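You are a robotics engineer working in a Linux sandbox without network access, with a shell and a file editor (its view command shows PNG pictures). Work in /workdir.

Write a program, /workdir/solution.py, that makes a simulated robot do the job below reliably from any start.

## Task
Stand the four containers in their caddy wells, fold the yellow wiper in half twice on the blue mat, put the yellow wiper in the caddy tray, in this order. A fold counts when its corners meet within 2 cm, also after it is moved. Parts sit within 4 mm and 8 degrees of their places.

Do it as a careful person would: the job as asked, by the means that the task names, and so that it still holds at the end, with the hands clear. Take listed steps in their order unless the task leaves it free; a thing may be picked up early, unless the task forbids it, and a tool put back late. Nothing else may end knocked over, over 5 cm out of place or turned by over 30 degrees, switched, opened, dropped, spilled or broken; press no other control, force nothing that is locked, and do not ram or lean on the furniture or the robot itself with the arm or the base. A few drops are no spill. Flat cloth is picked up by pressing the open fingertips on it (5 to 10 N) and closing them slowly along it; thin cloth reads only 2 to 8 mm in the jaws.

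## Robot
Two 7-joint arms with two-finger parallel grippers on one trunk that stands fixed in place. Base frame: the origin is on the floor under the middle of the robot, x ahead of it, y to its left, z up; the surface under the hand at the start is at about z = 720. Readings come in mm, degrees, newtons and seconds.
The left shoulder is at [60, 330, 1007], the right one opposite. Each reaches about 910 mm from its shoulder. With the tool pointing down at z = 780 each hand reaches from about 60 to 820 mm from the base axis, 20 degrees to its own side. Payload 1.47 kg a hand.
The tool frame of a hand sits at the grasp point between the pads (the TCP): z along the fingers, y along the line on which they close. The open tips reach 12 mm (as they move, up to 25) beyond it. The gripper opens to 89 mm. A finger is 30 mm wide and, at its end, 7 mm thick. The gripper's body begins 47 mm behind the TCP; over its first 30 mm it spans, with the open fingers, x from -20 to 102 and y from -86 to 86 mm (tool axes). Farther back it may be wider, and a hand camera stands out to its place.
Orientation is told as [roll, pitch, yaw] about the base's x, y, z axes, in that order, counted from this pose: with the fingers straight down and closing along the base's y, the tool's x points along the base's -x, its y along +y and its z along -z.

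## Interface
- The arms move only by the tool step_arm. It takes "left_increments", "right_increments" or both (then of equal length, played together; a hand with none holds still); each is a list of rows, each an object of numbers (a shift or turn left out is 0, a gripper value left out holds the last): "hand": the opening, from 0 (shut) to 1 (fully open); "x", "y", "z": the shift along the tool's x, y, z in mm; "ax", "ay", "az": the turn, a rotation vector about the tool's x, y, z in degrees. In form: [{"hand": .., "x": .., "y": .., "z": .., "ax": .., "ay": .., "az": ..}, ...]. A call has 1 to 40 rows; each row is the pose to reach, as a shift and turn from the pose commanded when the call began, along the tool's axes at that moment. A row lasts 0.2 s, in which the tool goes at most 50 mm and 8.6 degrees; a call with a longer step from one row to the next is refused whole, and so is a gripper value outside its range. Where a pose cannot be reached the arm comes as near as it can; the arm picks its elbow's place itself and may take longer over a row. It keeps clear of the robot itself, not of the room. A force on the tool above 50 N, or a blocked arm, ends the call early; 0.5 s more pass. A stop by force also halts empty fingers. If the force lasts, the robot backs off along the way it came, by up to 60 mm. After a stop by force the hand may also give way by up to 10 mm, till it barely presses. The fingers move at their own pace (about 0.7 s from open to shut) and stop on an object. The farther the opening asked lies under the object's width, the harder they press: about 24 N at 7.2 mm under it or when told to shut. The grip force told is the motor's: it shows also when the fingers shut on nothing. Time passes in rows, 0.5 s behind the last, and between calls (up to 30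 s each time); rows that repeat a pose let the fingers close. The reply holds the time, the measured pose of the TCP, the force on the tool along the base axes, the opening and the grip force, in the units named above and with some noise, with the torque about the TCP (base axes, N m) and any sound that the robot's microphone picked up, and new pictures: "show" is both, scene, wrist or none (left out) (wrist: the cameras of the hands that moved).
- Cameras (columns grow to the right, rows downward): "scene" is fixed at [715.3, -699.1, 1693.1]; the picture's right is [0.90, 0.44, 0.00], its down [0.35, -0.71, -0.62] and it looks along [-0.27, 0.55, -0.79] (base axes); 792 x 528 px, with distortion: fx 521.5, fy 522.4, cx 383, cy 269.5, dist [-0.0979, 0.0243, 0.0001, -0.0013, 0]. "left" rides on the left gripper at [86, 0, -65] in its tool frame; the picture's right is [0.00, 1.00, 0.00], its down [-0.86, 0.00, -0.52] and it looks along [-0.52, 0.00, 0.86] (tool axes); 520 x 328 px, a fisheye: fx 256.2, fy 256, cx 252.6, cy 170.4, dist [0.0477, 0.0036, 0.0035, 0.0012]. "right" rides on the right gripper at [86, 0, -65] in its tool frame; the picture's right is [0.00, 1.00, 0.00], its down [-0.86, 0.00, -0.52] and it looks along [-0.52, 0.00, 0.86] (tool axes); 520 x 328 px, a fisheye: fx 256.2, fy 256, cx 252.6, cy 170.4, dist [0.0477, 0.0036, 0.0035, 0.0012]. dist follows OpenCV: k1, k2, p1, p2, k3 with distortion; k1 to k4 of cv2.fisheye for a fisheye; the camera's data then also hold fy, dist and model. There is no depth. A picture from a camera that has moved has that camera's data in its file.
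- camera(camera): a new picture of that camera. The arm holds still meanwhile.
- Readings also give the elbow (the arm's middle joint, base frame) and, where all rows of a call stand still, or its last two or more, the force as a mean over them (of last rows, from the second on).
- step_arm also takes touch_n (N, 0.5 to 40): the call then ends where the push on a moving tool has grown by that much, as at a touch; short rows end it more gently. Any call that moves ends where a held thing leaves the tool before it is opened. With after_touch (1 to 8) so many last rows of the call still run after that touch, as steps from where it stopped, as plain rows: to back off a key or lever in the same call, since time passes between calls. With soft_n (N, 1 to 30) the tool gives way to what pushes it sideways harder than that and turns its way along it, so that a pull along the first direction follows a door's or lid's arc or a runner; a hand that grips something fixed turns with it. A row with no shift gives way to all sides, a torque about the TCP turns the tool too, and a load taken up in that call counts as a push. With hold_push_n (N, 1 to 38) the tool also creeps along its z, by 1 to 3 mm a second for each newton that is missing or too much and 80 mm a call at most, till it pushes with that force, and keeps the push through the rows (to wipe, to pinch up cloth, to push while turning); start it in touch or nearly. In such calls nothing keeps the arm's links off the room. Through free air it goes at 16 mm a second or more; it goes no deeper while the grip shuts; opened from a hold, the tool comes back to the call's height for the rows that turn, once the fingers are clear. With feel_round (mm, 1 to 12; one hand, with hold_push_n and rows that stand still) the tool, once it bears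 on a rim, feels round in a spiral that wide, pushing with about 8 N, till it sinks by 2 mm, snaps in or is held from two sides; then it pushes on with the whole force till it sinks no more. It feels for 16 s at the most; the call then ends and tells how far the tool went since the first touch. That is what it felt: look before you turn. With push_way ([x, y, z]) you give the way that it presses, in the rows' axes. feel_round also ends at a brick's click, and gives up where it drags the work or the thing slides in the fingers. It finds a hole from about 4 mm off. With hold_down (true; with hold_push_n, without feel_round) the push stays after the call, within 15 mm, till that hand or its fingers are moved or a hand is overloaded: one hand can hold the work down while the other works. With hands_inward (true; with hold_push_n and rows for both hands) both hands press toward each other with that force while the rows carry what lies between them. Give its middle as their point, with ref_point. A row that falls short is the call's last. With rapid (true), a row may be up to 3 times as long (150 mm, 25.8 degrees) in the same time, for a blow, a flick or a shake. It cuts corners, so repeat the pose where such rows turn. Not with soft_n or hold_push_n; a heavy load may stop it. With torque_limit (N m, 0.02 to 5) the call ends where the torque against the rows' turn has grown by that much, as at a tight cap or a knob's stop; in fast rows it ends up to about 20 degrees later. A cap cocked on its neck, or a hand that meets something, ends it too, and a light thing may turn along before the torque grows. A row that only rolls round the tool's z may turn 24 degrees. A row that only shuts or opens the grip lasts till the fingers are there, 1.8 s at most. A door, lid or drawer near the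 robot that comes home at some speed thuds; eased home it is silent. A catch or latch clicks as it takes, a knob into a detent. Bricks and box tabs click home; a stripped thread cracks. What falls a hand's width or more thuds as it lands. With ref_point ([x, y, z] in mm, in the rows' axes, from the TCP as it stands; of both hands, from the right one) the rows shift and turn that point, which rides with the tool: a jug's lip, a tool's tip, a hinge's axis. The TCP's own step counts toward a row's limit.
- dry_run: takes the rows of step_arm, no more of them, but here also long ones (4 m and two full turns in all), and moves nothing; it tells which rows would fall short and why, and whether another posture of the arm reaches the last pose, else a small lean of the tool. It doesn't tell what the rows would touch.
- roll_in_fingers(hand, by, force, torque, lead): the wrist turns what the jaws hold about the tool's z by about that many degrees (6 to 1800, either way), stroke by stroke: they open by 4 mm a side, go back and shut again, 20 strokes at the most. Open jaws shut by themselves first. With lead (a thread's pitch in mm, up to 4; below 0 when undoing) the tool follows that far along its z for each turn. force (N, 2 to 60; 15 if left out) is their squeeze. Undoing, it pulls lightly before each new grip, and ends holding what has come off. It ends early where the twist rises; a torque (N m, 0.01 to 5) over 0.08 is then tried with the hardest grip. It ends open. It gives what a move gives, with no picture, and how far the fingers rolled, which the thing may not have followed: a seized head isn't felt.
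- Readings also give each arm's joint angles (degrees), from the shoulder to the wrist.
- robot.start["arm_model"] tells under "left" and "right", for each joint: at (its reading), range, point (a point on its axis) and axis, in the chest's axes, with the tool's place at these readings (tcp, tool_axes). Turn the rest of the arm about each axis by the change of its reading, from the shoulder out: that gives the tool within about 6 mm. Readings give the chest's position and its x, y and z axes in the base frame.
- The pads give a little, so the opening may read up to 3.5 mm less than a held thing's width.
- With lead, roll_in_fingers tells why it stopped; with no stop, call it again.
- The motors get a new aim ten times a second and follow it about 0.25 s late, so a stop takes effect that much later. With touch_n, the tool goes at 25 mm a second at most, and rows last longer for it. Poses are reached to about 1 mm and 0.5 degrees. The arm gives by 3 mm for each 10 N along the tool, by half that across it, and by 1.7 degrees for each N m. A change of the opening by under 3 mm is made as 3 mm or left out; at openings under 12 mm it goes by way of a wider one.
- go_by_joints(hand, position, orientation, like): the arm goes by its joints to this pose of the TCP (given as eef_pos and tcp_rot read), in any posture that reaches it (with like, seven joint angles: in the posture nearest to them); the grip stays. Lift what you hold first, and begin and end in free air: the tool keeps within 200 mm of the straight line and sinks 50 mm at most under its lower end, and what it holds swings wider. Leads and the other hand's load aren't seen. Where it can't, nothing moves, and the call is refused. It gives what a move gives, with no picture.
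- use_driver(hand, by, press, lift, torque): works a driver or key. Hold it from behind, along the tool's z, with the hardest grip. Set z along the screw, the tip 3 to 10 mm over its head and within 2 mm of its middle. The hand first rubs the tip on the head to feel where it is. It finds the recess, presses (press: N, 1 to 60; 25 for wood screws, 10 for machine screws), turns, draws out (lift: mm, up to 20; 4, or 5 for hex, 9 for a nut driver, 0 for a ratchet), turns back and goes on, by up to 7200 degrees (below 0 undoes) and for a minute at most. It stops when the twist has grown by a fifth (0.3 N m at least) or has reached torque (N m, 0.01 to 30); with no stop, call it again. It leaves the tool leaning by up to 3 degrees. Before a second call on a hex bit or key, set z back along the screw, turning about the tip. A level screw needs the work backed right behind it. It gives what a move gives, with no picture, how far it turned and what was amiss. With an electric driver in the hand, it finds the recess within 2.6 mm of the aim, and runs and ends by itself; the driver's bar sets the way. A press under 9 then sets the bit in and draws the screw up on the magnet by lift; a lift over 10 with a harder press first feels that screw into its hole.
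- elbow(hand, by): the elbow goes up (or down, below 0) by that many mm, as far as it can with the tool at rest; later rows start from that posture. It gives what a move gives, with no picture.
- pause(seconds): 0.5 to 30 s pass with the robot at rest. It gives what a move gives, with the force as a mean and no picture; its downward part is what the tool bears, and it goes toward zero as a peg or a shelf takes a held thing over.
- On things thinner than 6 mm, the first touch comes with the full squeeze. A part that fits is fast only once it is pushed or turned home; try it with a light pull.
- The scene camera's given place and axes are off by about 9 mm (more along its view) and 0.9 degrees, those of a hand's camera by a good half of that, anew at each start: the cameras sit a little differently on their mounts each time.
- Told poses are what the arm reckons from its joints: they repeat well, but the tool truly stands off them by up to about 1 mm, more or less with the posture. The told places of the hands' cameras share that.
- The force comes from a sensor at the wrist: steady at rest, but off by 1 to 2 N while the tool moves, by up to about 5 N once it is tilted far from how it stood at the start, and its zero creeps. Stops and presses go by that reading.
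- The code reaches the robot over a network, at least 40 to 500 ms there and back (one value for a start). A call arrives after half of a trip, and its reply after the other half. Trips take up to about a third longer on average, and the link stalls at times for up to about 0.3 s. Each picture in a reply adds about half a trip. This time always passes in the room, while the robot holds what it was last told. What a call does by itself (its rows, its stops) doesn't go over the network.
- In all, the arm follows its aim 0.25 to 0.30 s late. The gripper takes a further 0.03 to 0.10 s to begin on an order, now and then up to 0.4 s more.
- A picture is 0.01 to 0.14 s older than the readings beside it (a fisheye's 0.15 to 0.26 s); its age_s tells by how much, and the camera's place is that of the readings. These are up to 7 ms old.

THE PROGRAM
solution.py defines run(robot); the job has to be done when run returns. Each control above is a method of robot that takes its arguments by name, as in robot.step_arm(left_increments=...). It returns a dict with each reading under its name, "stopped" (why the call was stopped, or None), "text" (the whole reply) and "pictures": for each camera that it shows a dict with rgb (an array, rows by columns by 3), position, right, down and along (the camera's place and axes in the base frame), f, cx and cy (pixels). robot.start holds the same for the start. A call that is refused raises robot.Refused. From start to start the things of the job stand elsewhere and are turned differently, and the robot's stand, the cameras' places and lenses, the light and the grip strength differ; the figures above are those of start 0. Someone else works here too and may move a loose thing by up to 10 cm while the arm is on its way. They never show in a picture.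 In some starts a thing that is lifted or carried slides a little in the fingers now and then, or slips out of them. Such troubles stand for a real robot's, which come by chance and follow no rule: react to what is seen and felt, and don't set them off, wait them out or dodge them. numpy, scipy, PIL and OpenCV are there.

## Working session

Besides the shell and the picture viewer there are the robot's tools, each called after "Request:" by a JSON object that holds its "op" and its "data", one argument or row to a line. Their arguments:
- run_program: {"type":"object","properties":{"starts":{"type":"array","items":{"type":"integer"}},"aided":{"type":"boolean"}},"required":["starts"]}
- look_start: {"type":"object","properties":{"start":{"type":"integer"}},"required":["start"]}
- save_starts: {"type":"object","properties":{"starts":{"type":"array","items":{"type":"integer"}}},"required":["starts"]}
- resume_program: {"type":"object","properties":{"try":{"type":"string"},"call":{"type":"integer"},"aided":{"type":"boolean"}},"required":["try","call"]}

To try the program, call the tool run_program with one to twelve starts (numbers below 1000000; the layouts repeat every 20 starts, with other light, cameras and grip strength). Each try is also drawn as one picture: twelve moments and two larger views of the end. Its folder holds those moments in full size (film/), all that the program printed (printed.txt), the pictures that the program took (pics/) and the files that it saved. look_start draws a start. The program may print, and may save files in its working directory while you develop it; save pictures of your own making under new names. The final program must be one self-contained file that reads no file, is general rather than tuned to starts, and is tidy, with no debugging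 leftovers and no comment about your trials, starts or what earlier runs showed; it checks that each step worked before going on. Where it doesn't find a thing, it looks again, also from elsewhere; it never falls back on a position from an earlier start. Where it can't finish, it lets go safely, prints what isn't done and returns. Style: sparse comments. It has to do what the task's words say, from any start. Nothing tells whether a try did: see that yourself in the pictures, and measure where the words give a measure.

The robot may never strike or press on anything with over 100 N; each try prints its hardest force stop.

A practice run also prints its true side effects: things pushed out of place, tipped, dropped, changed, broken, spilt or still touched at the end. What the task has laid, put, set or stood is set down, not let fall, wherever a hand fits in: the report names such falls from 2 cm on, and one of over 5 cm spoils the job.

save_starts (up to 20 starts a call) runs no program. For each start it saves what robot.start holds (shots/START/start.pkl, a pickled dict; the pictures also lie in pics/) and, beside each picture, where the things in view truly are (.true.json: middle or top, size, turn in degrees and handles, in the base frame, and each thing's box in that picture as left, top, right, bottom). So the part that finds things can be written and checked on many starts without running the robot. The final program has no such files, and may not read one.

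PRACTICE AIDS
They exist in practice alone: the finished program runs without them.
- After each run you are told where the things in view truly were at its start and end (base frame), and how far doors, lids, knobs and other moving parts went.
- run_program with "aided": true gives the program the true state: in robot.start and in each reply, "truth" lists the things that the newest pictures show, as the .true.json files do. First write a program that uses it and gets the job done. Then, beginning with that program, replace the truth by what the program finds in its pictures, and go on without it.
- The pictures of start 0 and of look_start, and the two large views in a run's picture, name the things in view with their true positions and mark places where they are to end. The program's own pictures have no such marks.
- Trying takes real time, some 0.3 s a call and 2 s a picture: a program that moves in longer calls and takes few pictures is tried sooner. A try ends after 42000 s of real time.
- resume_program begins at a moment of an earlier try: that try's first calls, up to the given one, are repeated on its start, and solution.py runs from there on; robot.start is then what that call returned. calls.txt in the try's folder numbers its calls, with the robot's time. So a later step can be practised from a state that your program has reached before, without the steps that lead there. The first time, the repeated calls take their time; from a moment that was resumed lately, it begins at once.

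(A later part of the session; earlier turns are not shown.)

```bash
cd /workdir && cat src/p2_vision.py
```

```text
# ---------------------------------------------------------------- seeing

MAT_COLOUR = np.array([100.0, 130.0, 166.0])
UP = np.array([0.0, 0.0, 1.0])

# body: the height of its wide part; bands and lid: (height, radius, colour) on the side and on top;
# well: its place from the tray's middle.
Container = namedtuple("Container", "name radius height body grasp bands lid well rim_radius")
VIAL = Container("lens fluid vial", 11.5, 88, 88, 81, ((16, 11.5, "warm"), (42, 11.5, "white"), (79, 11, "orange")),
                 (88, 11, "orange"), (139.5, 20.0), 13.7)
SWABS = Container("swab canister", 16.5, 106, 106, 86, ((25, 15.7, "white"), (48, 15.7, "white"), (98, 16.5, "green")),
                  (106, 16.3, "green"), (139.5, -95.8), 18.0)
DUSTER = Container("duster can", 20.5, 125, 125, 92,
                   ((20, 20.5, "red"), (52, 20.5, "white"), (93, 20.5, "red"), (116, 17.5, "dark")),
                   (125, 17.5, "grey"), (139.5, -35.9), 22.9)
RINSE = Container("rinse bottle", 25.5, 140, 90, 96, ((18, 25.5, "white"), (85, 25.5, "white"), (110, 12.6, "blue")),
                  (117, 12.6, "blue"), (139.5, 81.7), 28.1)
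CONTAINERS = (VIAL, SWABS, DUSTER, RINSE)
WELL_TOP, TRAY_TOP, CADDY_FLOOR = 754.0, 741.3, 724.0
TRAY_HALF = np.array([101.4, 115.7])


def plane_grid(centre, half, step):
    """Points of a top view whose rows run along x and whose columns run along y."""
    hx, hy = np.broadcast_to(half, 2)
    xs, ys = np.arange(-hx, hx + 1e-6, step), np.arange(-hy, hy + 1e-6, step)
    return np.stack(np.meshgrid(xs, ys, indexing="ij"), -1) + centre


def turned(points, angle):
    return np.asarray(points) @ np.array([heading(angle), heading(angle + 90)])


def peak_offsets(profiles, offsets):
    """Place and height of each profile's peak, between the samples."""
    best = np.clip(profiles.argmax(1), 1, len(offsets) - 2)
    a, b, c = (profiles[np.arange(len(best)), best + k] for k in (-1, 0, 1))
    shift = np.clip((a - c) / np.minimum(2 * (a - 2 * b + c), -1e-9), -1, 1)
    return offsets[best] + shift * (offsets[1] - offsets[0]), b


def blueness(view):
    r, b = view.rgb[..., 0], view.rgb[..., 2]
    return cv2.GaussianBlur((b - r) / (b + r + 20), (0, 0), 1.0)


def white_balance(view):
    """The gains that give the bluest wide area of a picture the mat's hue."""
    lit = (view.rgb.min(-1) > 40) & (view.rgb.max(-1) < 252)
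    blue = blueness(view)[lit]
    gain = MAT_COLOUR / np.median(view.rgb[lit][blue > np.percentile(blue, 90) - 0.03], axis=0)
    return gain / gain[1]


def mat_colour(view):
    blue = blueness(view) > 0.17
    return np.median(view.rgb[blue], axis=0) if blue.sum() > 2000 else MAT_COLOUR


def colour_maps(view):
    """Which pixels have which colour, judged against the mat's own."""
    gain = MAT_COLOUR * [0.85, 0.96, 1.02] / mat_colour(view)
    gain = gain.mean() * (gain / gain.mean()) ** 0.7
    hsv = cv2.cvtColor(cv2.GaussianBlur(view.rgb * gain / 255, (0, 0), 0.7).astype(np.float32), cv2.COLOR_RGB2HSV)
    hue, sat, value = wrap(hsv[..., 0] - 150) + 150, hsv[..., 1], hsv[..., 2]
    mat_hue = cv2.cvtColor((mat_colour(view) * gain / 255).astype(np.float32)[None, None], cv2.COLOR_RGB2HSV)[0, 0, 0]
    maps = {"red": (hue < 11) & (sat > 0.35),
            "orange": (hue > 9) & (hue < np.where(view.picture["rgb"][..., 0] > 250, 44, 37)) & (sat > 0.26) & (value > 0.25),
            "warm": (hue < 37) & (sat > 0.15) | (value < 0.25),
            "green": (hue > 95) & (hue < 175) & (sat > 0.27) & (value > 0.15),
            "blue": (hue < 255) & ((hue > 205) & (sat > 0.63) | (hue > mat_hue + 8) & (sat > 0.25)),
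            "white": (sat < 0.33) & (value > 0.36),
            "grey": (sat < 0.3) & (value < 0.8),
            "dark": (sat < 0.45) & (value < 0.42),
            "yellow": (hue > 39) & (hue < 75) & (sat > 0.42) & (value > 0.15)}
    return {name: cv2.GaussianBlur(m.astype(np.float32), (0, 0), 1.0) for name, m in maps.items()}


def mat_edge_pixels(view, middle, turn, search):
    """Pixels on the mat's near and far edge, each with the sign of its side."""
    colour = mat_colour(view)
    chroma = cv2.GaussianBlur((view.rgb[..., 2] - view.rgb[..., 0]) / (colour[2] - colour[0]), (0, 0), 0.8)
    offsets = np.arange(-search, search + 0.1, 0.5)
    pixels, sides = [np.zeros((0, 2))], [np.zeros(0)]
    for side in (-1, 1):
        out = side * heading(turn)
        line = [middle, 0] + out * MAT_DEPTH / 2 + np.arange(-800, 800, 8)[:, None] * heading(turn + 90)
        line = line[view.sees(lift(line, MAT_Z), 14) & (norm(line - view.origin[:2]) < 1.7 * (view.origin[2] - MAT_Z))]
        if not len(line):
            continue
        across = lift(line[:, None] + offsets[:, None] * out, MAT_Z)
        where, _ = peak_offsets(-ndimage.gaussian_filter1d(view.sample(chroma, across), 3, order=1), offsets)
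        edge = line + where[:, None] * out
        inner, outer = (view.sample(chroma, lift(edge + d * out, MAT_Z)) for d in (-7, 7))
        good = (inner > 0.55) & (np.abs(outer) < 0.4 * inner) & (np.abs(where) < search - 1)
        pixels.append(view.project(lift(edge[good], MAT_Z)))
        sides.append(np.full(good.sum(), side))
    return np.concatenate(pixels), np.concatenate(sides)


def find_mat(views):
    """The x of the mat's middle, roughly."""
    grid = plane_grid([550, 0], (450, 600), 3.0)
    steps = 0
    for view in views:
        blue = view.sample(np.where(blueness(view) > 0.15, 2, 1).astype(np.float32), lift(grid, MAT_Z))
        steps = steps + ((blue[4:] - blue[:-4]) * (blue[4:] * blue[:-4] > 0.9)).sum(1)
    span = int(round(MAT_DEPTH / 3))
    score = ndimage.gaussian_filter1d(steps[:-span] - steps[span:], 2)
    return grid[score.argmax() + 2, 0, 0] + MAT_DEPTH / 2


def caddy_rims(caddy):
    """Points on the rims of the wells and the tray, with their normals; caddy is the tray's x, y and turn."""
    ring, along = heading(np.arange(0, 360, 12)).T, np.linspace(-0.85, 0.85, 20)
    points = [lift(c.well + ring * c.rim_radius, WELL_TOP) for c in CONTAINERS]
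    normals = [ring] * len(CONTAINERS)
    for out in heading(np.arange(0, 360, 90)).T:
        points.append(lift((out + along[:, None] * out[::-1]) * TRAY_HALF, TRAY_TOP))
        normals.append(np.tile(out, (len(along), 1)))
    points = np.concatenate(points)
    return lift(turned(points[:, :2], caddy[2]) + caddy[:2], points[:, 2]), turned(np.concatenate(normals), caddy[2])


def rim_pixels(view, caddy, search):
    """Which of the rim points show as a bright line nearby, and at which pixels."""
    points, normals = caddy_rims(caddy)
    offsets = np.arange(-search - 3, search + 3.1, 0.25)
    across = points[:, None] + offsets[:, None] * lift(normals, 0)[:, None]
    profiles = view.sample(np.log(view.rgb[..., 0] + 5), across)
    ridge = -ndimage.gaussian_filter1d(profiles, 5, order=2)
    where, strength = peak_offsets(ridge[:, 10:-10], offsets[10:-10])
    found = points + where[:, None] * lift(normals, 0)
    good = ((strength > 0.001) & (np.abs(where) < search) & view.sees(points, 8)
            & (np.abs(view.sample(blueness(view), found)) < 0.16) & (profiles.min(1) > 3.3))
    return good, view.project(found)


def rim_errors(view, caddy, good, pixels):
    points, normals = caddy_rims(caddy)
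    return ((view.on_plane(pixels, points[:, 2]) - points[:, :2]) * normals).sum(1)[good]


def fit_caddy(view, caddy, slack=1.2):
    """The caddy's pose near a guess, and the share of its rims that lie within the slack of where that pose has them."""
    for search in (slack + 2.8, slack + 1.3):
        good, pixels = rim_pixels(view, caddy, search)
        start = np.array(caddy, float)
        caddy = least_squares(lambda p: np.r_[(p - start) / 10, rim_errors(view, p, good, pixels)], start,
                              loss="soft_l1", f_scale=0.5).x
    return caddy, np.sum(np.abs(rim_errors(view, caddy, good, pixels)) < slack) / len(good)


def find_caddy(view, centre, half, slack=1.2):
    """Search for the rims around a plain tray; gives the best pose and its share of rims."""
    grid, size = plane_grid(centre, np.add(half, 190), 2.0), 95
    grey = np.log(view.rgb[..., 1] + 5)
    ridges = []
    for z in (WELL_TOP, TRAY_TOP):
        top = view.sample(grey, lift(grid, z))
        ridge = np.clip(top - cv2.medianBlur(top, 5), 0, 0.1)
        ridges.append(cv2.GaussianBlur(ridge * (view.sample(blueness(view), lift(grid, z)) < 0.16), (0, 0), 1.0))
    speckle = ndimage.uniform_filter(ridges[1], 70)[size:-size, size:-size]
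    guesses = []
    for turn in np.arange(-30, 31, 2.5):
        points, _ = caddy_rims(np.array([0, 0, turn]))
        score = -len(points) * speckle
        for ridge, z in zip(ridges, (WELL_TOP, TRAY_TOP)):
            pattern = np.zeros((2 * size + 1,) * 2, np.float32)
            cells = np.clip(np.round(points[points[:, 2] == z, :2] / 2).astype(int) + size, 0, 2 * size)
            pattern[cells[:, 0], cells[:, 1]] = 1
            score = score + cv2.matchTemplate(ridge, pattern, cv2.TM_CCORR)
        i, j = np.unravel_index(score.argmax(), score.shape)
        guesses.append((score.max(), *grid[i + size, j + size], turn))
    return max((fit_caddy(view, np.array(g[1:]), slack) for g in sorted(guesses)[-3:]), key=lambda fit: fit[1])


def calibrate(views, middle, caddy):
    """Fit both camera mounts so that the mat's edges and the caddy's rims agree in all views."""
    guess = np.r_[np.zeros(12), middle, 0.0, caddy]
    spread = np.tile([4.0, 4.0, 5.0, 0.5, 0.5, 0.5], 2)
    mount = {"left": slice(0, 6), "right": slice(6, 12)}
    for search, rim_search in ((22, 0), (9, 0), (5, 4), (5, 2.5)):
        edges = [(v, h, *mat_edge_pixels(v, guess[12], guess[13], search)) for h in HANDS for v in views[h]]
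        if rim_search == 4:
            guess[14:] = find_caddy(views["right"][0], guess[14:16], 20, 2.0)[0]
        rims = [(v, *rim_pixels(v, guess[14:], rim_search)) for v in views["right"] if rim_search]

        def errors(p):
            parts = [p[:12] / spread, (p[14:] - caddy) / 50]
            for view, hand, pixels, sides in edges:
                view.remount(p[mount[hand]])
                points = view.on_plane(pixels, MAT_Z)
                weight = 250 / norm(lift(points, MAT_Z) - view.origin)
                parts.append(((points - [p[12], 0]) @ heading(p[13]) - sides * MAT_DEPTH / 2) * weight)
            return np.concatenate(parts + [rim_errors(v, p[14:], good, uv) for v, good, uv in rims])

        guess = least_squares(errors, guess, loss="soft_l1", f_scale=0.7).x
        left_over = errors(guess)[15:]
    if len(left_over) < 300 or np.median(np.abs(left_over)) > 1.0 or fit_caddy(views["right"][0], guess[14:])[1] < 0.35:
        raise Trouble("the mat's edges and the caddy's rims are not clear")
    return {h: guess[mount[h]] for h in HANDS}, guess[12], guess[14:]


def facing(view, feet, axis):
    """For containers on these feet: unit vectors across the axis, toward the camera and sideways, and the distance."""
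    toward = view.origin - feet
    toward = toward - (toward @ axis)[:, None] * axis
    distance = np.maximum(norm(toward), 1e-3)
    toward = toward / distance[:, None]
    return toward[:, None], np.cross(axis, toward)[:, None], distance[:, None]


def colour_score(view, maps, container, feet, axis=UP):
    """How well the colours at each place are those of the container, from 0 to 1."""
    toward, sideways, distance = facing(view, feet, axis)
    around = np.radians([-45.0, 0.0, 45.0])[:, None]
    total = weight = 0
    for height, radius, colour in container.bands:
        points = (feet[:, None] + (height + 5 * around) * axis
                  + radius * (np.cos(around) * toward + np.sin(around) * sideways))
        open_to_view = np.clip((distance[:, 0] - radius) / (0.25 * norm(view.origin - points[:, 1])), 0.05, 1)
        share = open_to_view * (1 if colour in ("white", "warm", "dark") else 2)
        total, weight = total + share * view.sample(maps[colour], points).mean(1), weight + share
    if axis is UP:
        height, radius, colour = container.lid
        around = np.radians([0.0, 90.0, 180.0, 270.0])[:, None]
        points = feet[:, None] + height * axis + 0.7 * radius * (np.cos(around) * toward + np.sin(around) * sideways)
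        share = 0.5 if colour == "grey" else 1.2
        total, weight = total + share * view.sample(maps[colour], points).mean(1), weight + share
    return total / weight


def outline_score(view, container, feet, axis=UP):
    """How sharply the picture changes across the outline that the container would have at each place."""
    toward, sideways, distance = facing(view, feet, axis)
    gap = 1.2 * norm(view.origin - feet.mean(0) - 60 * axis) / view.picture["f"]
    points, steps = [], []
    radius = container.bands[0][1]
    cosine = np.clip(radius / distance, 0, 1)[..., None]
    for side, height in itertools.product((-1, 1), np.linspace(8, 0.62 * container.height, 12)):
        out = cosine * toward + side * np.sqrt(1 - cosine ** 2) * sideways
        points.append(feet[:, None] + height * axis + radius * out)
        steps.append(out * gap)
    around = np.radians(np.arange(0, 360, 15))[:, None]
    out = np.cos(around) * toward + np.sin(around) * sideways
    points.append(feet[:, None] + container.lid[0] * axis + container.lid[1] * out)
    steps.append(out * gap)
    points, steps = np.concatenate(points, 1), np.concatenate(steps, 1)
    change = norm(view.sample(view.tones, points + steps) - view.sample(view.tones, points - steps))
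    return np.sqrt(change * view.sees(points, 4)).mean(1)


def best_point(grid, score):
    i, j = np.unravel_index(score.argmax(), score.shape)
    return np.array([peak_offsets(score[None, :, j], grid[:, j, 0])[0][0],
                     peak_offsets(score[None, i, :], grid[i, :, 1])[0][0]])


def find_upright(views, container, centre, half, z=MAT_Z):
    """Where the container stands, and how well its colours fit in the best view."""
    maps = [colour_maps(v) for v in views]
    grid = plane_grid(centre, half, 4.0)
    feet = lift(grid, z).reshape(-1, 3)
    score = sum(colour_score(v, m, container, feet) ** 3 for v, m in zip(views, maps))
    spot = best_point(grid, ndimage.gaussian_filter(score.reshape(grid.shape[:2]), 0.8))
    for half, step in ((8, 1.0), (1.5, 0.5)):
        grid = plane_grid(spot, half, step)
        feet = lift(grid, z).reshape(-1, 3)
        fits = [colour_score(v, m, container, feet) for v, m in zip(views, maps)]
        score = sum(outline_score(v, container, feet) * (fit.max() > 0.5) + 0.15 * fit for v, fit in zip(views, fits))
        spot = best_point(grid, score.reshape(grid.shape[:2]))
    return spot, max(colour_score(v, m, container, lift([spot], z))[0] for v, m in zip(views, maps))


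def likeness(views, maps, container, feet, axis=UP):
    """How well colours and outline together fit the container at each place."""
    return np.mean([colour_score(v, m, container, feet, axis) ** 3 + 2 * outline_score(v, container, feet, axis)
                    for v, m in zip(views, maps)], 0)


def resting(container, middles, angle, tilt=0.0, z=MAT_Z):
    """The feet and the axis of a container that lies at these places, flat or propped up at one end."""
    level, rise = heading(tilt)
    axis = lift(level * heading(angle), rise)
    foot = max(container.radius * level - min(container.body * rise, 0), -container.height * rise)
    return lift(middles - axis[:2] * container.height / 2, z + foot), axis


def find_lying(views, container, centre, half):
    """The middle and heading (foot to top) of a lying container and how well its colours fit, 0 if it rather stands."""
    maps = [colour_maps(v) for v in views]

    def colours(feet, axis):
        return [colour_score(v, m, container, feet, axis) for v, m in zip(views, maps)]

    def search(grid, angles, tilts, pivot=0.0, rough=False):
        best = (-1.0,)
        for angle, tilt in itertools.product(angles, tilts):
            middles = grid.reshape(-1, 2) - pivot * heading(angle)
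            rest = resting(container, middles, angle, tilt)
            score = np.power(colours(*rest), 3).sum(0) if rough else likeness(views, maps, container, *rest)
            best = max(best, (score.max() - abs(tilt) / 200, *middles[score.argmax()], angle, tilt))
        return np.array(best[1:3]), *best[3:]

    middle, angle, _ = search(plane_grid(centre, half, 8.0), np.arange(0, 360, 12), [0], rough=True)
    # Anything pale beside the cap has the colour of a white body, so the outline decides which way it points.
    cap = container.bands[-1][0] - container.height / 2
    middle, angle, tilt = search(plane_grid(middle + cap * heading(angle), 45, 3.0), np.arange(0, 360, 6), (0, -22, 22), cap)
    middle, angle, tilt = search(plane_grid(middle, 12, 2.0), angle + np.arange(-6, 7, 2), tilt + np.array([-11, 0, 11]))
    if container is VIAL:
        # Its glass has the hue of its cap, but is darker.
        foot, axis = resting(container, middle, angle, tilt)
        warmth = cv2.GaussianBlur(views[-1].rgb[..., 0] - views[-1].rgb[..., 2], (0, 0), 2)
        if np.diff(views[-1].sample(warmth, foot + np.outer([10, 78], axis))) < 0:
            angle, tilt = (angle + 180) % 360, -tilt
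    middle, angle, tilt = search(plane_grid(middle, 8, 1.0), angle + np.arange(-2, 2.1), [tilt])
    lying, standing = resting(container, middle[None], angle, tilt), lift([find_upright(views, container, middle, 90)[0]], MAT_Z)
    lies = likeness(views, maps, container, *lying) > likeness(views, maps, container, standing)
    note("  likeness", likeness(views, maps, container, *lying)[0], likeness(views, maps, container, standing)[0], tilt)  #D
    return middle, angle, np.max(colours(*lying) * lies)


def find_anyhow(views, container, centre):
    """The foot, axis and likeness of a container that may rest at any height and slant near a place."""
    maps, (height, _, colour) = [colour_maps(v) for v in views], container.bands[2]
    grid = plane_grid(centre, 150, 7.0).reshape(-1, 2)
    points = np.concatenate([lift(grid, z) for z in np.arange(MAT_Z + 10, WELL_TOP + height + 10, 7)])
    shown = sum(v.sample(cv2.GaussianBlur(m[colour], (0, 0), 4), points) for v, m in zip(views, maps))
    points = points[np.argsort(-shown)[:200]]

    def rest(bands, angle, tilt):
        level, rise = heading(tilt)
        axis = lift(level * heading(angle), rise)
        return bands - height * axis, axis

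    def rate(bands, angle, tilt):
        feet, axis = rest(bands, angle, tilt)
        return likeness(views, maps, container, feet, axis) - np.maximum(MAT_Z - feet[:, 2], 0) / 30

    guesses = []
    for angle, tilt in itertools.product(np.arange(0, 360, 15), np.arange(-28, 90, 14)):
        score = rate(points, angle, tilt)
        guesses.append((score.max(), *points[score.argmax()], angle, tilt))
    fits = [minimize(lambda p: -rate(p[None, :3], *p[3:])[0], guess[1:], method="Nelder-Mead",
                     options={"initial_simplex": guess[1:] + 5 * np.eye(6, 5), "maxfev": 150})
            for guess in sorted(guesses)[-4:]]
    best = min(fits, key=lambda fit: fit.fun)
    return *rest(best.x[:3], *best.x[3:]), -best.fun


# ---------------------------------------------------------------- seeing the wiper

CLOTH = 296.0
Corner = namedtuple("Corner", "tip legs quality")


def is_cloth(view, points, palest):
    """A mask of the points of a grid at which the wiper's yellow shows."""
    r, g, b = cv2.split(view.sample(view.rgb, points))
    warm = np.minimum(r, g)
    mask = ((warm - b) / (warm + b + 20) > palest) & (g > 0.68 * r)
    return cv2.morphologyEx(mask.astype(np.uint8), cv2.MORPH_OPEN, np.ones((3, 3), np.uint8))


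class Outline:
    """The wiper's outline on the mat, as points 1 mm apart that run counterclockwise."""

    def __init__(self, view, centre, near_edge, z=MAT_Z + 2, palest=0.2):
        grid = plane_grid(centre, (260, 420), 1.0)
        mask = is_cloth(view, lift(grid, z), palest) & (grid[..., 0] > near_edge - 25)
        contours = cv2.findContours(mask, cv2.RETR_EXTERNAL, cv2.CHAIN_APPROX_NONE)[0]
        contour = max(contours, key=cv2.contourArea, default=None)
        if contour is None or cv2.contourArea(contour) < 1500:
            raise Trouble("the wiper is not in view")
        self.origin = grid[0, 0]
        self.shade = cv2.GaussianBlur(np.log(view.sample(view.rgb[..., :2].min(-1), lift(grid, z)) + 10), (0, 0), 1.5)
        self.mask = cv2.drawContours(np.zeros_like(mask), [contour], 0, 1, -1)
        self.middle, self.depth = grid[self.mask > 0].mean(0), ndimage.distance_transform_edt(self.mask)
        line = ndimage.gaussian_filter1d(contour[:, 0, ::-1].astype(float), 1.5, axis=0, mode="wrap") + self.origin
        if cv2.contourArea(line.astype(np.float32), True) < 0:
            line = line[::-1]
        length = np.r_[0, np.cumsum(norm(np.diff(line, axis=0)))]
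        self.points = np.stack([np.interp(np.arange(length[-1]), length, c) for c in line.T], -1)
        self.view, self.z = view, z

    def shown(self, points, border):
        return self.view.sees(lift(points, self.z), border)

    def at(self, image, points):
        return ndimage.map_coordinates(image, np.moveaxis(points - self.origin, -1, 0), order=1)

    def corners(self):
        """Tips of the outline, rated by how much they look like a bare corner of the cloth."""
        points, count = self.points, len(self.points)
        ahead, behind = np.roll(points, -22, 0) - points, np.roll(points, 22, 0) - points
        opening = (bearing(behind.T) - bearing(ahead.T)) % 360
        found = []
        for i in np.flatnonzero((opening == ndimage.minimum_filter1d(opening, 31, mode="wrap")) & (opening < 135)):
            legs, anchors, bent = [], [], 0
            for way in (1, -1):
                leg = points[(i + way * np.arange(6, 36)) % count]
                _, spread, axes = np.linalg.svd(leg - leg.mean(0), full_matrices=False)
                legs.append(axes[0] * np.sign(axes[0] @ (leg[-1] - leg[0])))
                anchors.append(leg.mean(0))
                bent = max(bent, spread[1] / np.sqrt(len(leg)))
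            legs = np.array(legs)
            angle = (bearing(legs[1]) - bearing(legs[0])) % 360
            if not 25 < angle < 150:
                continue
            tip = anchors[0] + legs[0] * np.linalg.solve((legs * [[1], [-1]]).T, anchors[1] - anchors[0])[0]
            blunt = norm(tip - points[i])
            patch = self.at(self.shade, tip + plane_grid([22, 22], 16, 2.0) @ legs)
            flaws = np.array([(angle - 90) / 22, bent / 1.2, max(blunt - 2.5, 0) / 4, patch.std() / 0.12])
            found.append(Corner(tip if blunt < 8 else points[i], legs, 1 / (1 + flaws @ flaws)))
        return sorted(found, key=lambda corner: -corner.quality)

    def tips(self, direction):
        """The outermost tips on either side, of corners that point this way."""
        return self.points[(self.points @ heading(direction + np.array([-30, 30]))).argmax(0)]

    def is_plain(self, tip, direction):
        """Whether the cloth near a tip is free of the shadow and the bulges that a corner turned in under it makes."""
        inside = plane_grid([36, 36], 18, 2.0).reshape(-1, 2)
        inside = tip + turned(inside[inside.sum(1) < 88], direction + 135)
        shade = self.at(self.shade, np.vstack([inside[0], inside[self.shown(inside, 9)]]))
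        ahead, behind = np.roll(self.points, -10, 0) - self.points, self.points - np.roll(self.points, 10, 0)
        bends, left = wrap(bearing(ahead.T) - bearing(behind.T)), (self.points - tip) @ heading(direction + 90) > 0
        near = (np.abs(norm(self.points - tip) - 55) < 31) & self.shown(self.points, 22)
        waves = sum(np.ptp(np.r_[0, bends[near & side]]) for side in (left, ~left))
        note("  PLAIN", np.ptp(shade), waves)  #D
        return np.ptp(shade) < 0.24 and waves < 50

    def setback(self, tip, direction):
        """How far behind a tip the top layer ends, where its edge shows as a dark line."""
        depths, slopes, steps = np.meshgrid(np.arange(4.0, 40), np.linspace(-0.25, 0.25, 11), np.arange(8.0, 50, 2))
        found = 0
        for side in (-45, 45):
            along, out = heading(direction + side), heading(direction - side)
            lines = tip - steps[..., None] * along - (depths + slopes * steps)[..., None] * out
            outer, line, inner = (self.at(self.shade, lines + way * out) for way in (3.5, 0, -3.5))
            dark = np.median((np.minimum(outer, inner) - line) * (self.at(self.depth, lines) > 5), -1).max(0)
            if dark.max() > 0.025:
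                found = max(found, depths[0, dark.argmax(), 0])
        return found

    def rectangle(self):
        """The middle, turn (within 45 degrees) and size of the rectangle that the outline's straight parts lie on."""
        points = self.points
        normals = bearing((np.roll(points, -8, 0) - np.roll(points, 8, 0)).T) - 90
        turn = np.degrees(np.angle(np.exp(4j * np.radians(normals)).sum())) / 4
        for width in (6.0, 3.0, 2.0):
            weights = np.exp(-(wrap(normals - turn, 90) / width) ** 2) + 1e-9
            turn += np.average(wrap(normals - turn, 90), weights=weights)
        local = turned(points - self.middle, -turn)
        middle = self.middle + turned((np.percentile(local, 8, 0) + np.percentile(local, 92, 0)) / 2, turn)
        reach = np.array([np.median(self.extent(middle, turn + a, np.linspace(-50, 50, 11))) for a in (0, 90, 180, 270)])
        note("  rect", middle, turn, reach[:2] + reach[2:])  #D
        return middle + turned((reach[:2] - reach[2:]) / 2, turn), turn, reach[:2] + reach[2:]

    def extent(self, start, direction, offsets):
        """How far the wiper reaches in a direction, along lines at these offsets to its left."""
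        steps = np.arange(0, 330, 0.5)
        lines = start + np.asarray(offsets)[:, None, None] * heading(direction + 90) + steps[:, None] * heading(direction)
        inside = self.at(self.mask.astype(np.float32), lines) > 0.5
        return np.where(inside.any(1), steps[-1] - steps[inside[:, ::-1].argmax(1)], 0)
```

```bash
cd /workdir && sed -n 1,340p src/p3_bench.py
```

```text
# ---------------------------------------------------------------- the bench

TRAVEL_Z, HIGH_TRAVEL_Z = 900.0, 965.0
CONTAINER_TRIES = 16
# The levels at which a container's foot may be carried.
OVER_MAT, OVER_WELLS = MAT_Z + np.array([18, 62, 160]), WELL_TOP + np.array([34, 142])


def hand_boxes(opening, load=None):
    """The hand and its load as boxes in the tool frame (lower and upper corners, y mirrored)."""
    gap = opening / 2
    boxes = [[(-15, gap, -12), (15, gap + 12, 25)], [(-17, gap, -47), (17, gap + 34, -12)],
             [(-20, 0, -150), (20, 86, -47)], [(20, 0, -110), (102, 35, -47)], [(-55, 0, -260), (50, 50, -58)]]
    if load:
        boxes.append([(-0.85 * load.radius, 0, -20), (0.85 * load.radius, load.radius, load.grasp)])
    return np.array(boxes, float)


def container_points(container, foot, axis=UP):
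    """Points all over a container."""
    side = unit(np.cross(axis, [0.0, 1.0, 0.0] if axis is UP else UP))
    ring = heading(np.arange(0, 360, 36)).T @ np.array([side, np.cross(axis, side)])
    rings = [(h, container.radius) for h in np.linspace(10, container.body, 5)]
    rings += [(container.height, 2.0), container.lid[:2]]
    return np.concatenate([foot + h * axis + r * ring for h, r in rings])


class Bench:
    """What is known of the work place, and the looks that tell it."""

    def __init__(self, robot):
        self.robot = robot
        self.arms = Arms(robot)
        self.mounts = {h: np.zeros(6) for h in HANDS}
        self.gains = {h: np.ones(3) for h in HANDS}
        self.middle = self.ends = None
        self.caddy = None
        self.standing = {}
        self.lying = {}
        self.seated = set()
        # The foot and axis of those standing or lying containers that have fallen on or against the wells.
        self.propped = {}
        self.heap = np.zeros((0, 2))

    def look(self, hand):
        reply = self.robot.camera(camera=hand)
        keep(hand, reply, self.mounts[hand])  #D
        return View(reply["pictures"][hand], self.mounts[hand], self.gains[hand])

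    def look_from(self, poses, rise=True):
        if rise:
            self.arms.rise(poses, TRAVEL_Z)
        self.arms.move(poses, rest=2, opening=JAW_SPAN, speed=240)
        return {hand: self.look(hand) for hand in poses}

    def well(self, container):
        return self.caddy[:2] + turned(container.well, self.caddy[2])

    def survey(self, shift):
        """Calibrate the hand cameras and find the mat, the caddy and the things on the mat."""
        self.arms.park(HANDS)
        middle = 470 + shift
        for _ in range(2):
            over = middle
            first = self.look_from({h: view_pose([over + 50, 320 * SIDE[h]], 380, 180) for h in HANDS})
            self.gains = {h: white_balance(View(v.picture, self.mounts[h], 1.0)) for h, v in first.items()}
            first = {h: View(v.picture, self.mounts[h], self.gains[h]) for h, v in first.items()}
            middle = find_mat(first.values())
            if abs(middle - over) < 55:
                break
        caddy, share = find_caddy(first["right"], [middle - 40, -320], (120, 220), 2.8)
        if share < 0.45:
            raise Trouble("the caddy was not found")
        views = {h: [first[h]] for h in HANDS}
        for yaw in (90, 270):
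            side = heading(yaw)
            seen = self.look_from({"left": view_pose([middle - 20, 300] - 40 * side, 340, yaw),
                                   "right": view_pose(caddy[:2] + [70, 0] - 25 * side, 260, yaw, 15)})
            for hand in HANDS:
                views[hand].append(seen[hand])
        self.mounts, self.middle, self.caddy = calibrate(views, middle, caddy)
        note("survey", {h: g.round(2).tolist() for h, g in self.gains.items()}, self.mounts, self.middle, self.caddy)  #D
        self.note_containers(views["left"] + views["right"][:1], CONTAINERS, [self.middle, 250], (215, 450))
        self.note_mat([views["left"][0], views["right"][0]])

    def check_caddy(self, view):
        """Follow the caddy if it has been moved; tells whether it shows."""
        caddy, share = near = fit_caddy(view, self.caddy)
        note("  caddy", caddy - self.caddy, share)  #D
        if share < 0.35:
            caddy, share = max(near, fit_caddy(view, caddy), find_caddy(view, self.caddy[:2], 130), key=lambda fit: fit[1])
            note("  caddy anew", caddy - self.caddy, share)  #D
        if share >= 0.3 and norm(caddy[:2] - self.caddy[:2]) + 2.5 * abs(caddy[2] - self.caddy[2]) > 2:
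            self.caddy = caddy
        return share >= 0.3 or near[1] > 0.11

    def look_at_caddy(self, spot=(0, 10), yaw=270):
        view = self.look_from({"right": view_pose(self.caddy[:2] + turned(spot, self.caddy[2]), 370, yaw, 15)})["right"]
        self.check_caddy(view)
        return view

    def note_containers(self, views, containers, centre, half, least=0.6):
        found = []
        for container in containers:
            spot, fit = find_upright(views, container, centre, half)
            note("  see", container.name, spot, round(fit, 2), off(container, spot))  #D
            if fit > least:
                self.standing[container] = spot
                self.lying.pop(container, None)
                found.append(container)
        return found

    def note_lying(self, views, container, centre):
        middle, angle, fit = find_lying(views, container, centre, 120)
        note("  lying?", container.name, middle, angle, round(fit, 2), off(container, middle))  #D
        if fit > 0.72:
            self.lying[container] = middle, angle
        return fit > 0.72

    def note_propped(self, views, container):
        foot, axis, fit = find_anyhow(views, container, self.well(VIAL))
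        middle = (foot + axis * container.height / 2)[:2]
        note("  propped?", container.name, foot, axis * 100, fit, off(container, middle))  #D
        if fit < 1.45 or self.from_wells(middle) > 68:
            return False
        self.propped[container] = foot, axis
        if axis[2] > 0.68:
            self.standing[container] = middle
        else:
            self.lying[container] = middle, bearing(axis)
        return True

    def note_mat(self, views):
        """Where the mat ends, and where the wiper covers it."""
        grid = plane_grid([self.middle, 0], (204, 900), 12.0)
        blue = np.any([v.sample(blueness(v), lift(grid, MAT_Z)) > 0.12 for v in views], 0)
        self.ends = np.percentile(grid[0, blue.mean(0) >= blue.mean(), 1], [0, 100])
        covered = sum(v.sample(colour_maps(v)["yellow"], lift(grid, MAT_Z + 15)) for v in views) > 0.6
        self.heap = grid[ndimage.binary_opening(covered, np.ones((2, 2))) & self.on_mat(grid, 0)]

    def rest(self, container):
        """The foot and axis of a container."""
        if container in self.propped:
            return self.propped[container]
        if container in self.lying:
            return resting(container, *self.lying[container], z=self.ground(self.lying[container][0]))
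        if container in self.standing:
            return lift(self.standing[container], MAT_Z), UP
        return lift(self.well(container), CADDY_FLOOR), UP

    def obstacles(self, but=None):
        """Points on everything that stands on the mat."""
        found = [container_points(c, *self.rest(c)) for c in {*self.standing, *self.lying, *self.seated} - {but}]
        return np.concatenate([lift(self.heap, MAT_Z + 53), caddy_rims(self.caddy)[0], *found])

    def from_wells(self, spot):
        return min(norm(spot - self.well(c)) for c in CONTAINERS)

    def in_tray(self, spot, margin=0.0):
        return np.all(np.abs(turned(spot - self.caddy[:2], -self.caddy[2])) < TRAY_HALF - margin, -1)

    def ground(self, spot):
        return CADDY_FLOOR if self.from_wells(spot) < 12 or self.in_tray(spot) else MAT_Z

    def clearance(self, poses, opening, obstacles, load=None):
        """The gap that the hand keeps at each pose; a gap along the tool counts threefold."""
        poses = np.array(poses, float)
        axes = Rotation.from_euler("xyz", poses[:, :2:-1], degrees=True).as_matrix() * [-1, 1, -1]
        near = obstacles[norm(obstacles[:, None, :2] - poses[::4, :2]).min(1) < 260]
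        local = (near - poses[:, None, :3]) @ axes
        local[..., 1] = np.abs(local[..., 1])
        least = np.full(len(poses), 100.0)
        for low, high in hand_boxes(opening, load):
            least = np.minimum(least, norm((local - np.clip(local, low, high)) * [1, 1, 3]).min(1, initial=100))
            edges = itertools.product((low[0], high[0]), np.linspace(-high[1], high[1], 5), (low[2], high[2]))
            edges = np.array(list(edges)) @ axes.transpose(0, 2, 1) + poses[:, None, :3]
            least = np.minimum(least, self.room_behind(edges).min(1))
        return least

    def room_behind(self, points):
        """What stands behind the mat leans away from it, and ends beside the caddy."""
        x, y, z = np.moveaxis(points, -1, 0)
        return self.middle + MAT_DEPTH / 2 + np.where(y > self.caddy[1] + 65, 8 + 0.33 * (z - MAT_Z), 215) - x

    def on_mat(self, spot, margin):
        return np.all(np.abs(spot - [self.middle, self.ends.mean()]) + margin < [MAT_DEPTH / 2, np.ptp(self.ends) / 2 - 20], -1)


class Containers:
    """Stands the containers in their wells; what only the left hand reaches is first set down for the right."""

    def __init__(self, bench):
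        self.bench, self.arms = bench, bench.arms
        self.gripped, self.slid = None, 0
        self.tries = dict.fromkeys(CONTAINERS, 0)
        self.lost = {c for c in CONTAINERS if c not in bench.standing}
        self.raised_at = {h: np.zeros((0, 2)) for h in HANDS}

    @staticmethod
    def opening(container):
        return min(2 * container.radius + 24, JAW_SPAN)

    def gaps(self, grasps, container):
        """The gap that the open hand keeps in each grasp; a low rim under the fingertips still counts as a small gap."""
        obstacles = self.bench.obstacles(container)
        tall, every = (self.bench.clearance(grasps, self.opening(container), obstacles[obstacles[:, 2] > z]) for z in (WELL_TOP, 0))
        return np.minimum(tall, every + 3)

    def best_grasp(self, hand, container, spot, prefer):
        """The pose and clearance of the best grasp at a spot, or None where the hand does not reach."""
        poses = [Pose(*spot, MAT_Z + container.grasp, yaw) for yaw in np.arange(0, 360, 10.0)]
        poses = [p for p in poses if reachable(hand, p, turn=140) and reachable(hand, p._replace(z=TRAVEL_Z))]
        if not poses:
            return None
        gaps = self.gaps(poses, container)
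        best = np.argmax(np.minimum(gaps, 22) - 0.02 * np.abs(wrap(np.array([p.yaw for p in poses]) - prefer)))
        return poses[best], gaps[best]

    def choose_hand(self, container):
        """The right hand where it has a good grasp, else the hand with the better one."""
        spot = self.bench.standing[container]
        grasps = {h: self.best_grasp(h, container, spot, 270 if h == "right" else 180) for h in HANDS}
        options = [(min(g[1], 10) + (h == "right"), h) for h, g in grasps.items() if g]
        return max(options, default=(-100, "left"))

    def urgency(self, container):
        """Those that can be grasped come first, and of them the ones that stand in the way of the others."""
        bench, ease = self.bench, 5.5
        if container in bench.propped:
            ease = 8
        elif container in bench.standing:
            ease = min(self.choose_hand(container)[0], 6) - bench.standing[container][1] / 2000
        elif container in bench.lying and norm(bench.lying[container][0] - bench.caddy[:2]) < 280:
            ease = 6.5
        return ease - self.tries[container] // 2

    def view_of(self, spot, yaw):
        """A view from beside a spot, by a hand that gets there."""
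        spot = np.minimum(spot, [self.bench.middle + 150, np.inf])
        options = [(h, view_pose(spot - 80 * heading(a), 330, a)) for a in (yaw, 180, 240, 120) for h in HANDS]
        hand, pose = max(options, key=lambda o: min(reach_margin(*o), 30, 150 - abs(wrist_turn(*o))) + 5 * (o[1].yaw == yaw)
                         + SIDE[o[0]] * spot[1] / 1000)
        self.arms.park([OTHER[hand]])
        return self.bench.look_from({hand: within_reach(hand, pose)})[hand]

    def search(self, container):
        """Look for a container from more and more places, and from nearer by at whatever resembles it."""
        bench = self.bench
        bench.propped.pop(container, None)
        last, tries = bench.standing.pop(container, bench.lying.pop(container, [(0, 300)])[0]), self.tries[container]
        yaws, least = np.roll([180, 250, 110], tries // 2), 0.73 if tries % 4 < 3 else 0.6
        for yaw, y in itertools.product(yaws, sorted((300, 60, -300, 500, -150), key=lambda y: abs(y - last[1]))):
            view = self.view_of(np.array([bench.middle - 40, y]), yaw)
            if self.is_seated(view, container):
                bench.seated.add(container)
                return
            spot, fit = max(find_upright([view], container, [bench.middle + 30, y], (250, 400)),
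                            find_lying([view], container, [bench.middle + 30, y], (240, 330))[::2], key=lambda f: f[1])
            if fit > 0.5:
                views = [view, self.view_of(spot, 235 if yaw == 180 else 180)]
                if tries % 4 < 3 and bench.from_wells(spot) < 140:
                    around = [bench.look_at_caddy((130, y), 180 + y) for y in (90, -90)]
                    if all(self.is_seated(v, container) for v in around):
                        bench.seated.add(container)
                    if container in bench.seated or bench.note_propped(around + views[1:], container):
                        return
                if bench.note_lying(views, container, spot) or bench.note_containers(views, [container], spot, 130, least):
                    return
        self.tries[container] += 2
        raise Trouble(f"the {container.name} was not found")

    def is_seated(self, view, container):
        well = self.bench.well(container)
        spot, fit = find_upright([view], container._replace(bands=container.bands[1:]), well, 12, CADDY_FLOOR)
        note("  seated?", container.name, spot - well, round(fit, 2))  #D
        return norm(spot - well) < min(9, 30 * (fit - 0.55))

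    def aim(self, hand, container):
        """Bring the open hand over the container, looking again on the way; gives the grasp."""
        bench, arms = self.bench, self.arms
        arms.park([OTHER[hand]])
        for _ in range(4):
            known = bench.standing[container]
            prefer = (270 if hand == "right" else 180) + (0, -60, 40, -110)[self.tries[container] % 4]
            plan = self.best_grasp(hand, container, known, prefer)
            if not plan:
                break
            grasp = plan[0]
            arms.rise([hand], TRAVEL_Z)
            arms.go({hand: grasp._replace(z=TRAVEL_Z)}, opening=JAW_SPAN, rest=2, speed=240)
            view = bench.look(hand)
            for other, spot in list(bench.standing.items()):
                if other is not container and norm(spot - known) < 220:
                    bench.note_containers([view], [other], spot, 110, least=0.85)
            spot, fit = find_upright([view], container, known, 120, bench.ground(known))
            note("  over", container.name, spot, round(fit, 2), off(container, spot))  #D
            if fit < (0.35 if norm(spot - known) < 8 else 0.6):
                break
            bench.standing[container] = spot
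            if norm(spot - known) > 12:
                continue
            grasp = grasp._replace(x=spot[0], y=spot[1])
            gap = bench.clearance([grasp], self.opening(container), bench.obstacles(container))[0]
            if gap < min(4, plan[1] - 3):
                continue
            arms.go({hand: grasp._replace(z=MAT_Z + container.height + 30)}, opening=self.opening(container), rest=2)
            near = bench.look(hand)
            spot, fit = find_upright([near], container, grasp[:2], 16, bench.ground(known))
            note("  near", container.name, spot, round(fit, 2), off(container, spot), "yaw", grasp.yaw, "gap", gap)  #D
            if norm(spot - grasp[:2]) < (8 if fit > 0.6 else 4) and fit > 0.35:
                bench.standing[container] = spot
                return grasp._replace(x=spot[0], y=spot[1])
        raise Trouble(f"the {container.name} is not where it was seen")

    def holds(self, hand, container):
        return abs(self.arms.width(hand) - 2 * container.radius + 2) < 4.5

    def bands(self, hand, container):
        """The colours down the near side of the held container, 1 mm apart."""
        position, axes = self.arms.frame(hand)
        ring = container.radius * heading(np.arange(-30, 31, 10)).T
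        depths = np.arange(container.height) + container.grasp - container.height
        view = self.bench.look(hand)
        return np.log(view.sample(view.rgb, position + np.array([lift(ring, d) for d in depths]) @ axes.T).mean(1) + 15)

    def sag(self, hand, container):
        """How far the container has slid down in the fingers since they took it."""
        now, count = self.bands(hand, container), container.height - 50
        changes = [now[shift:shift + count] - self.gripped[:count] for shift in range(46)]
        sag = np.argmin([np.abs(change - change.mean(0)).mean() for change in changes])
        note("  sag", sag)  #D
        return sag

    def close_on(self, hand, container, grasp):
        if self.arms.move({hand: grasp}, speed=25, touch_n=5):
            raise Trouble(f"the hand met something over the {container.name}")
        self.arms.grip([hand], 2 * container.radius - 9)
        note("  grip", hand, self.arms.width(hand), self.arms.read(hand, "gripper_force"), self.arms.read(hand, "force"))  #D
```

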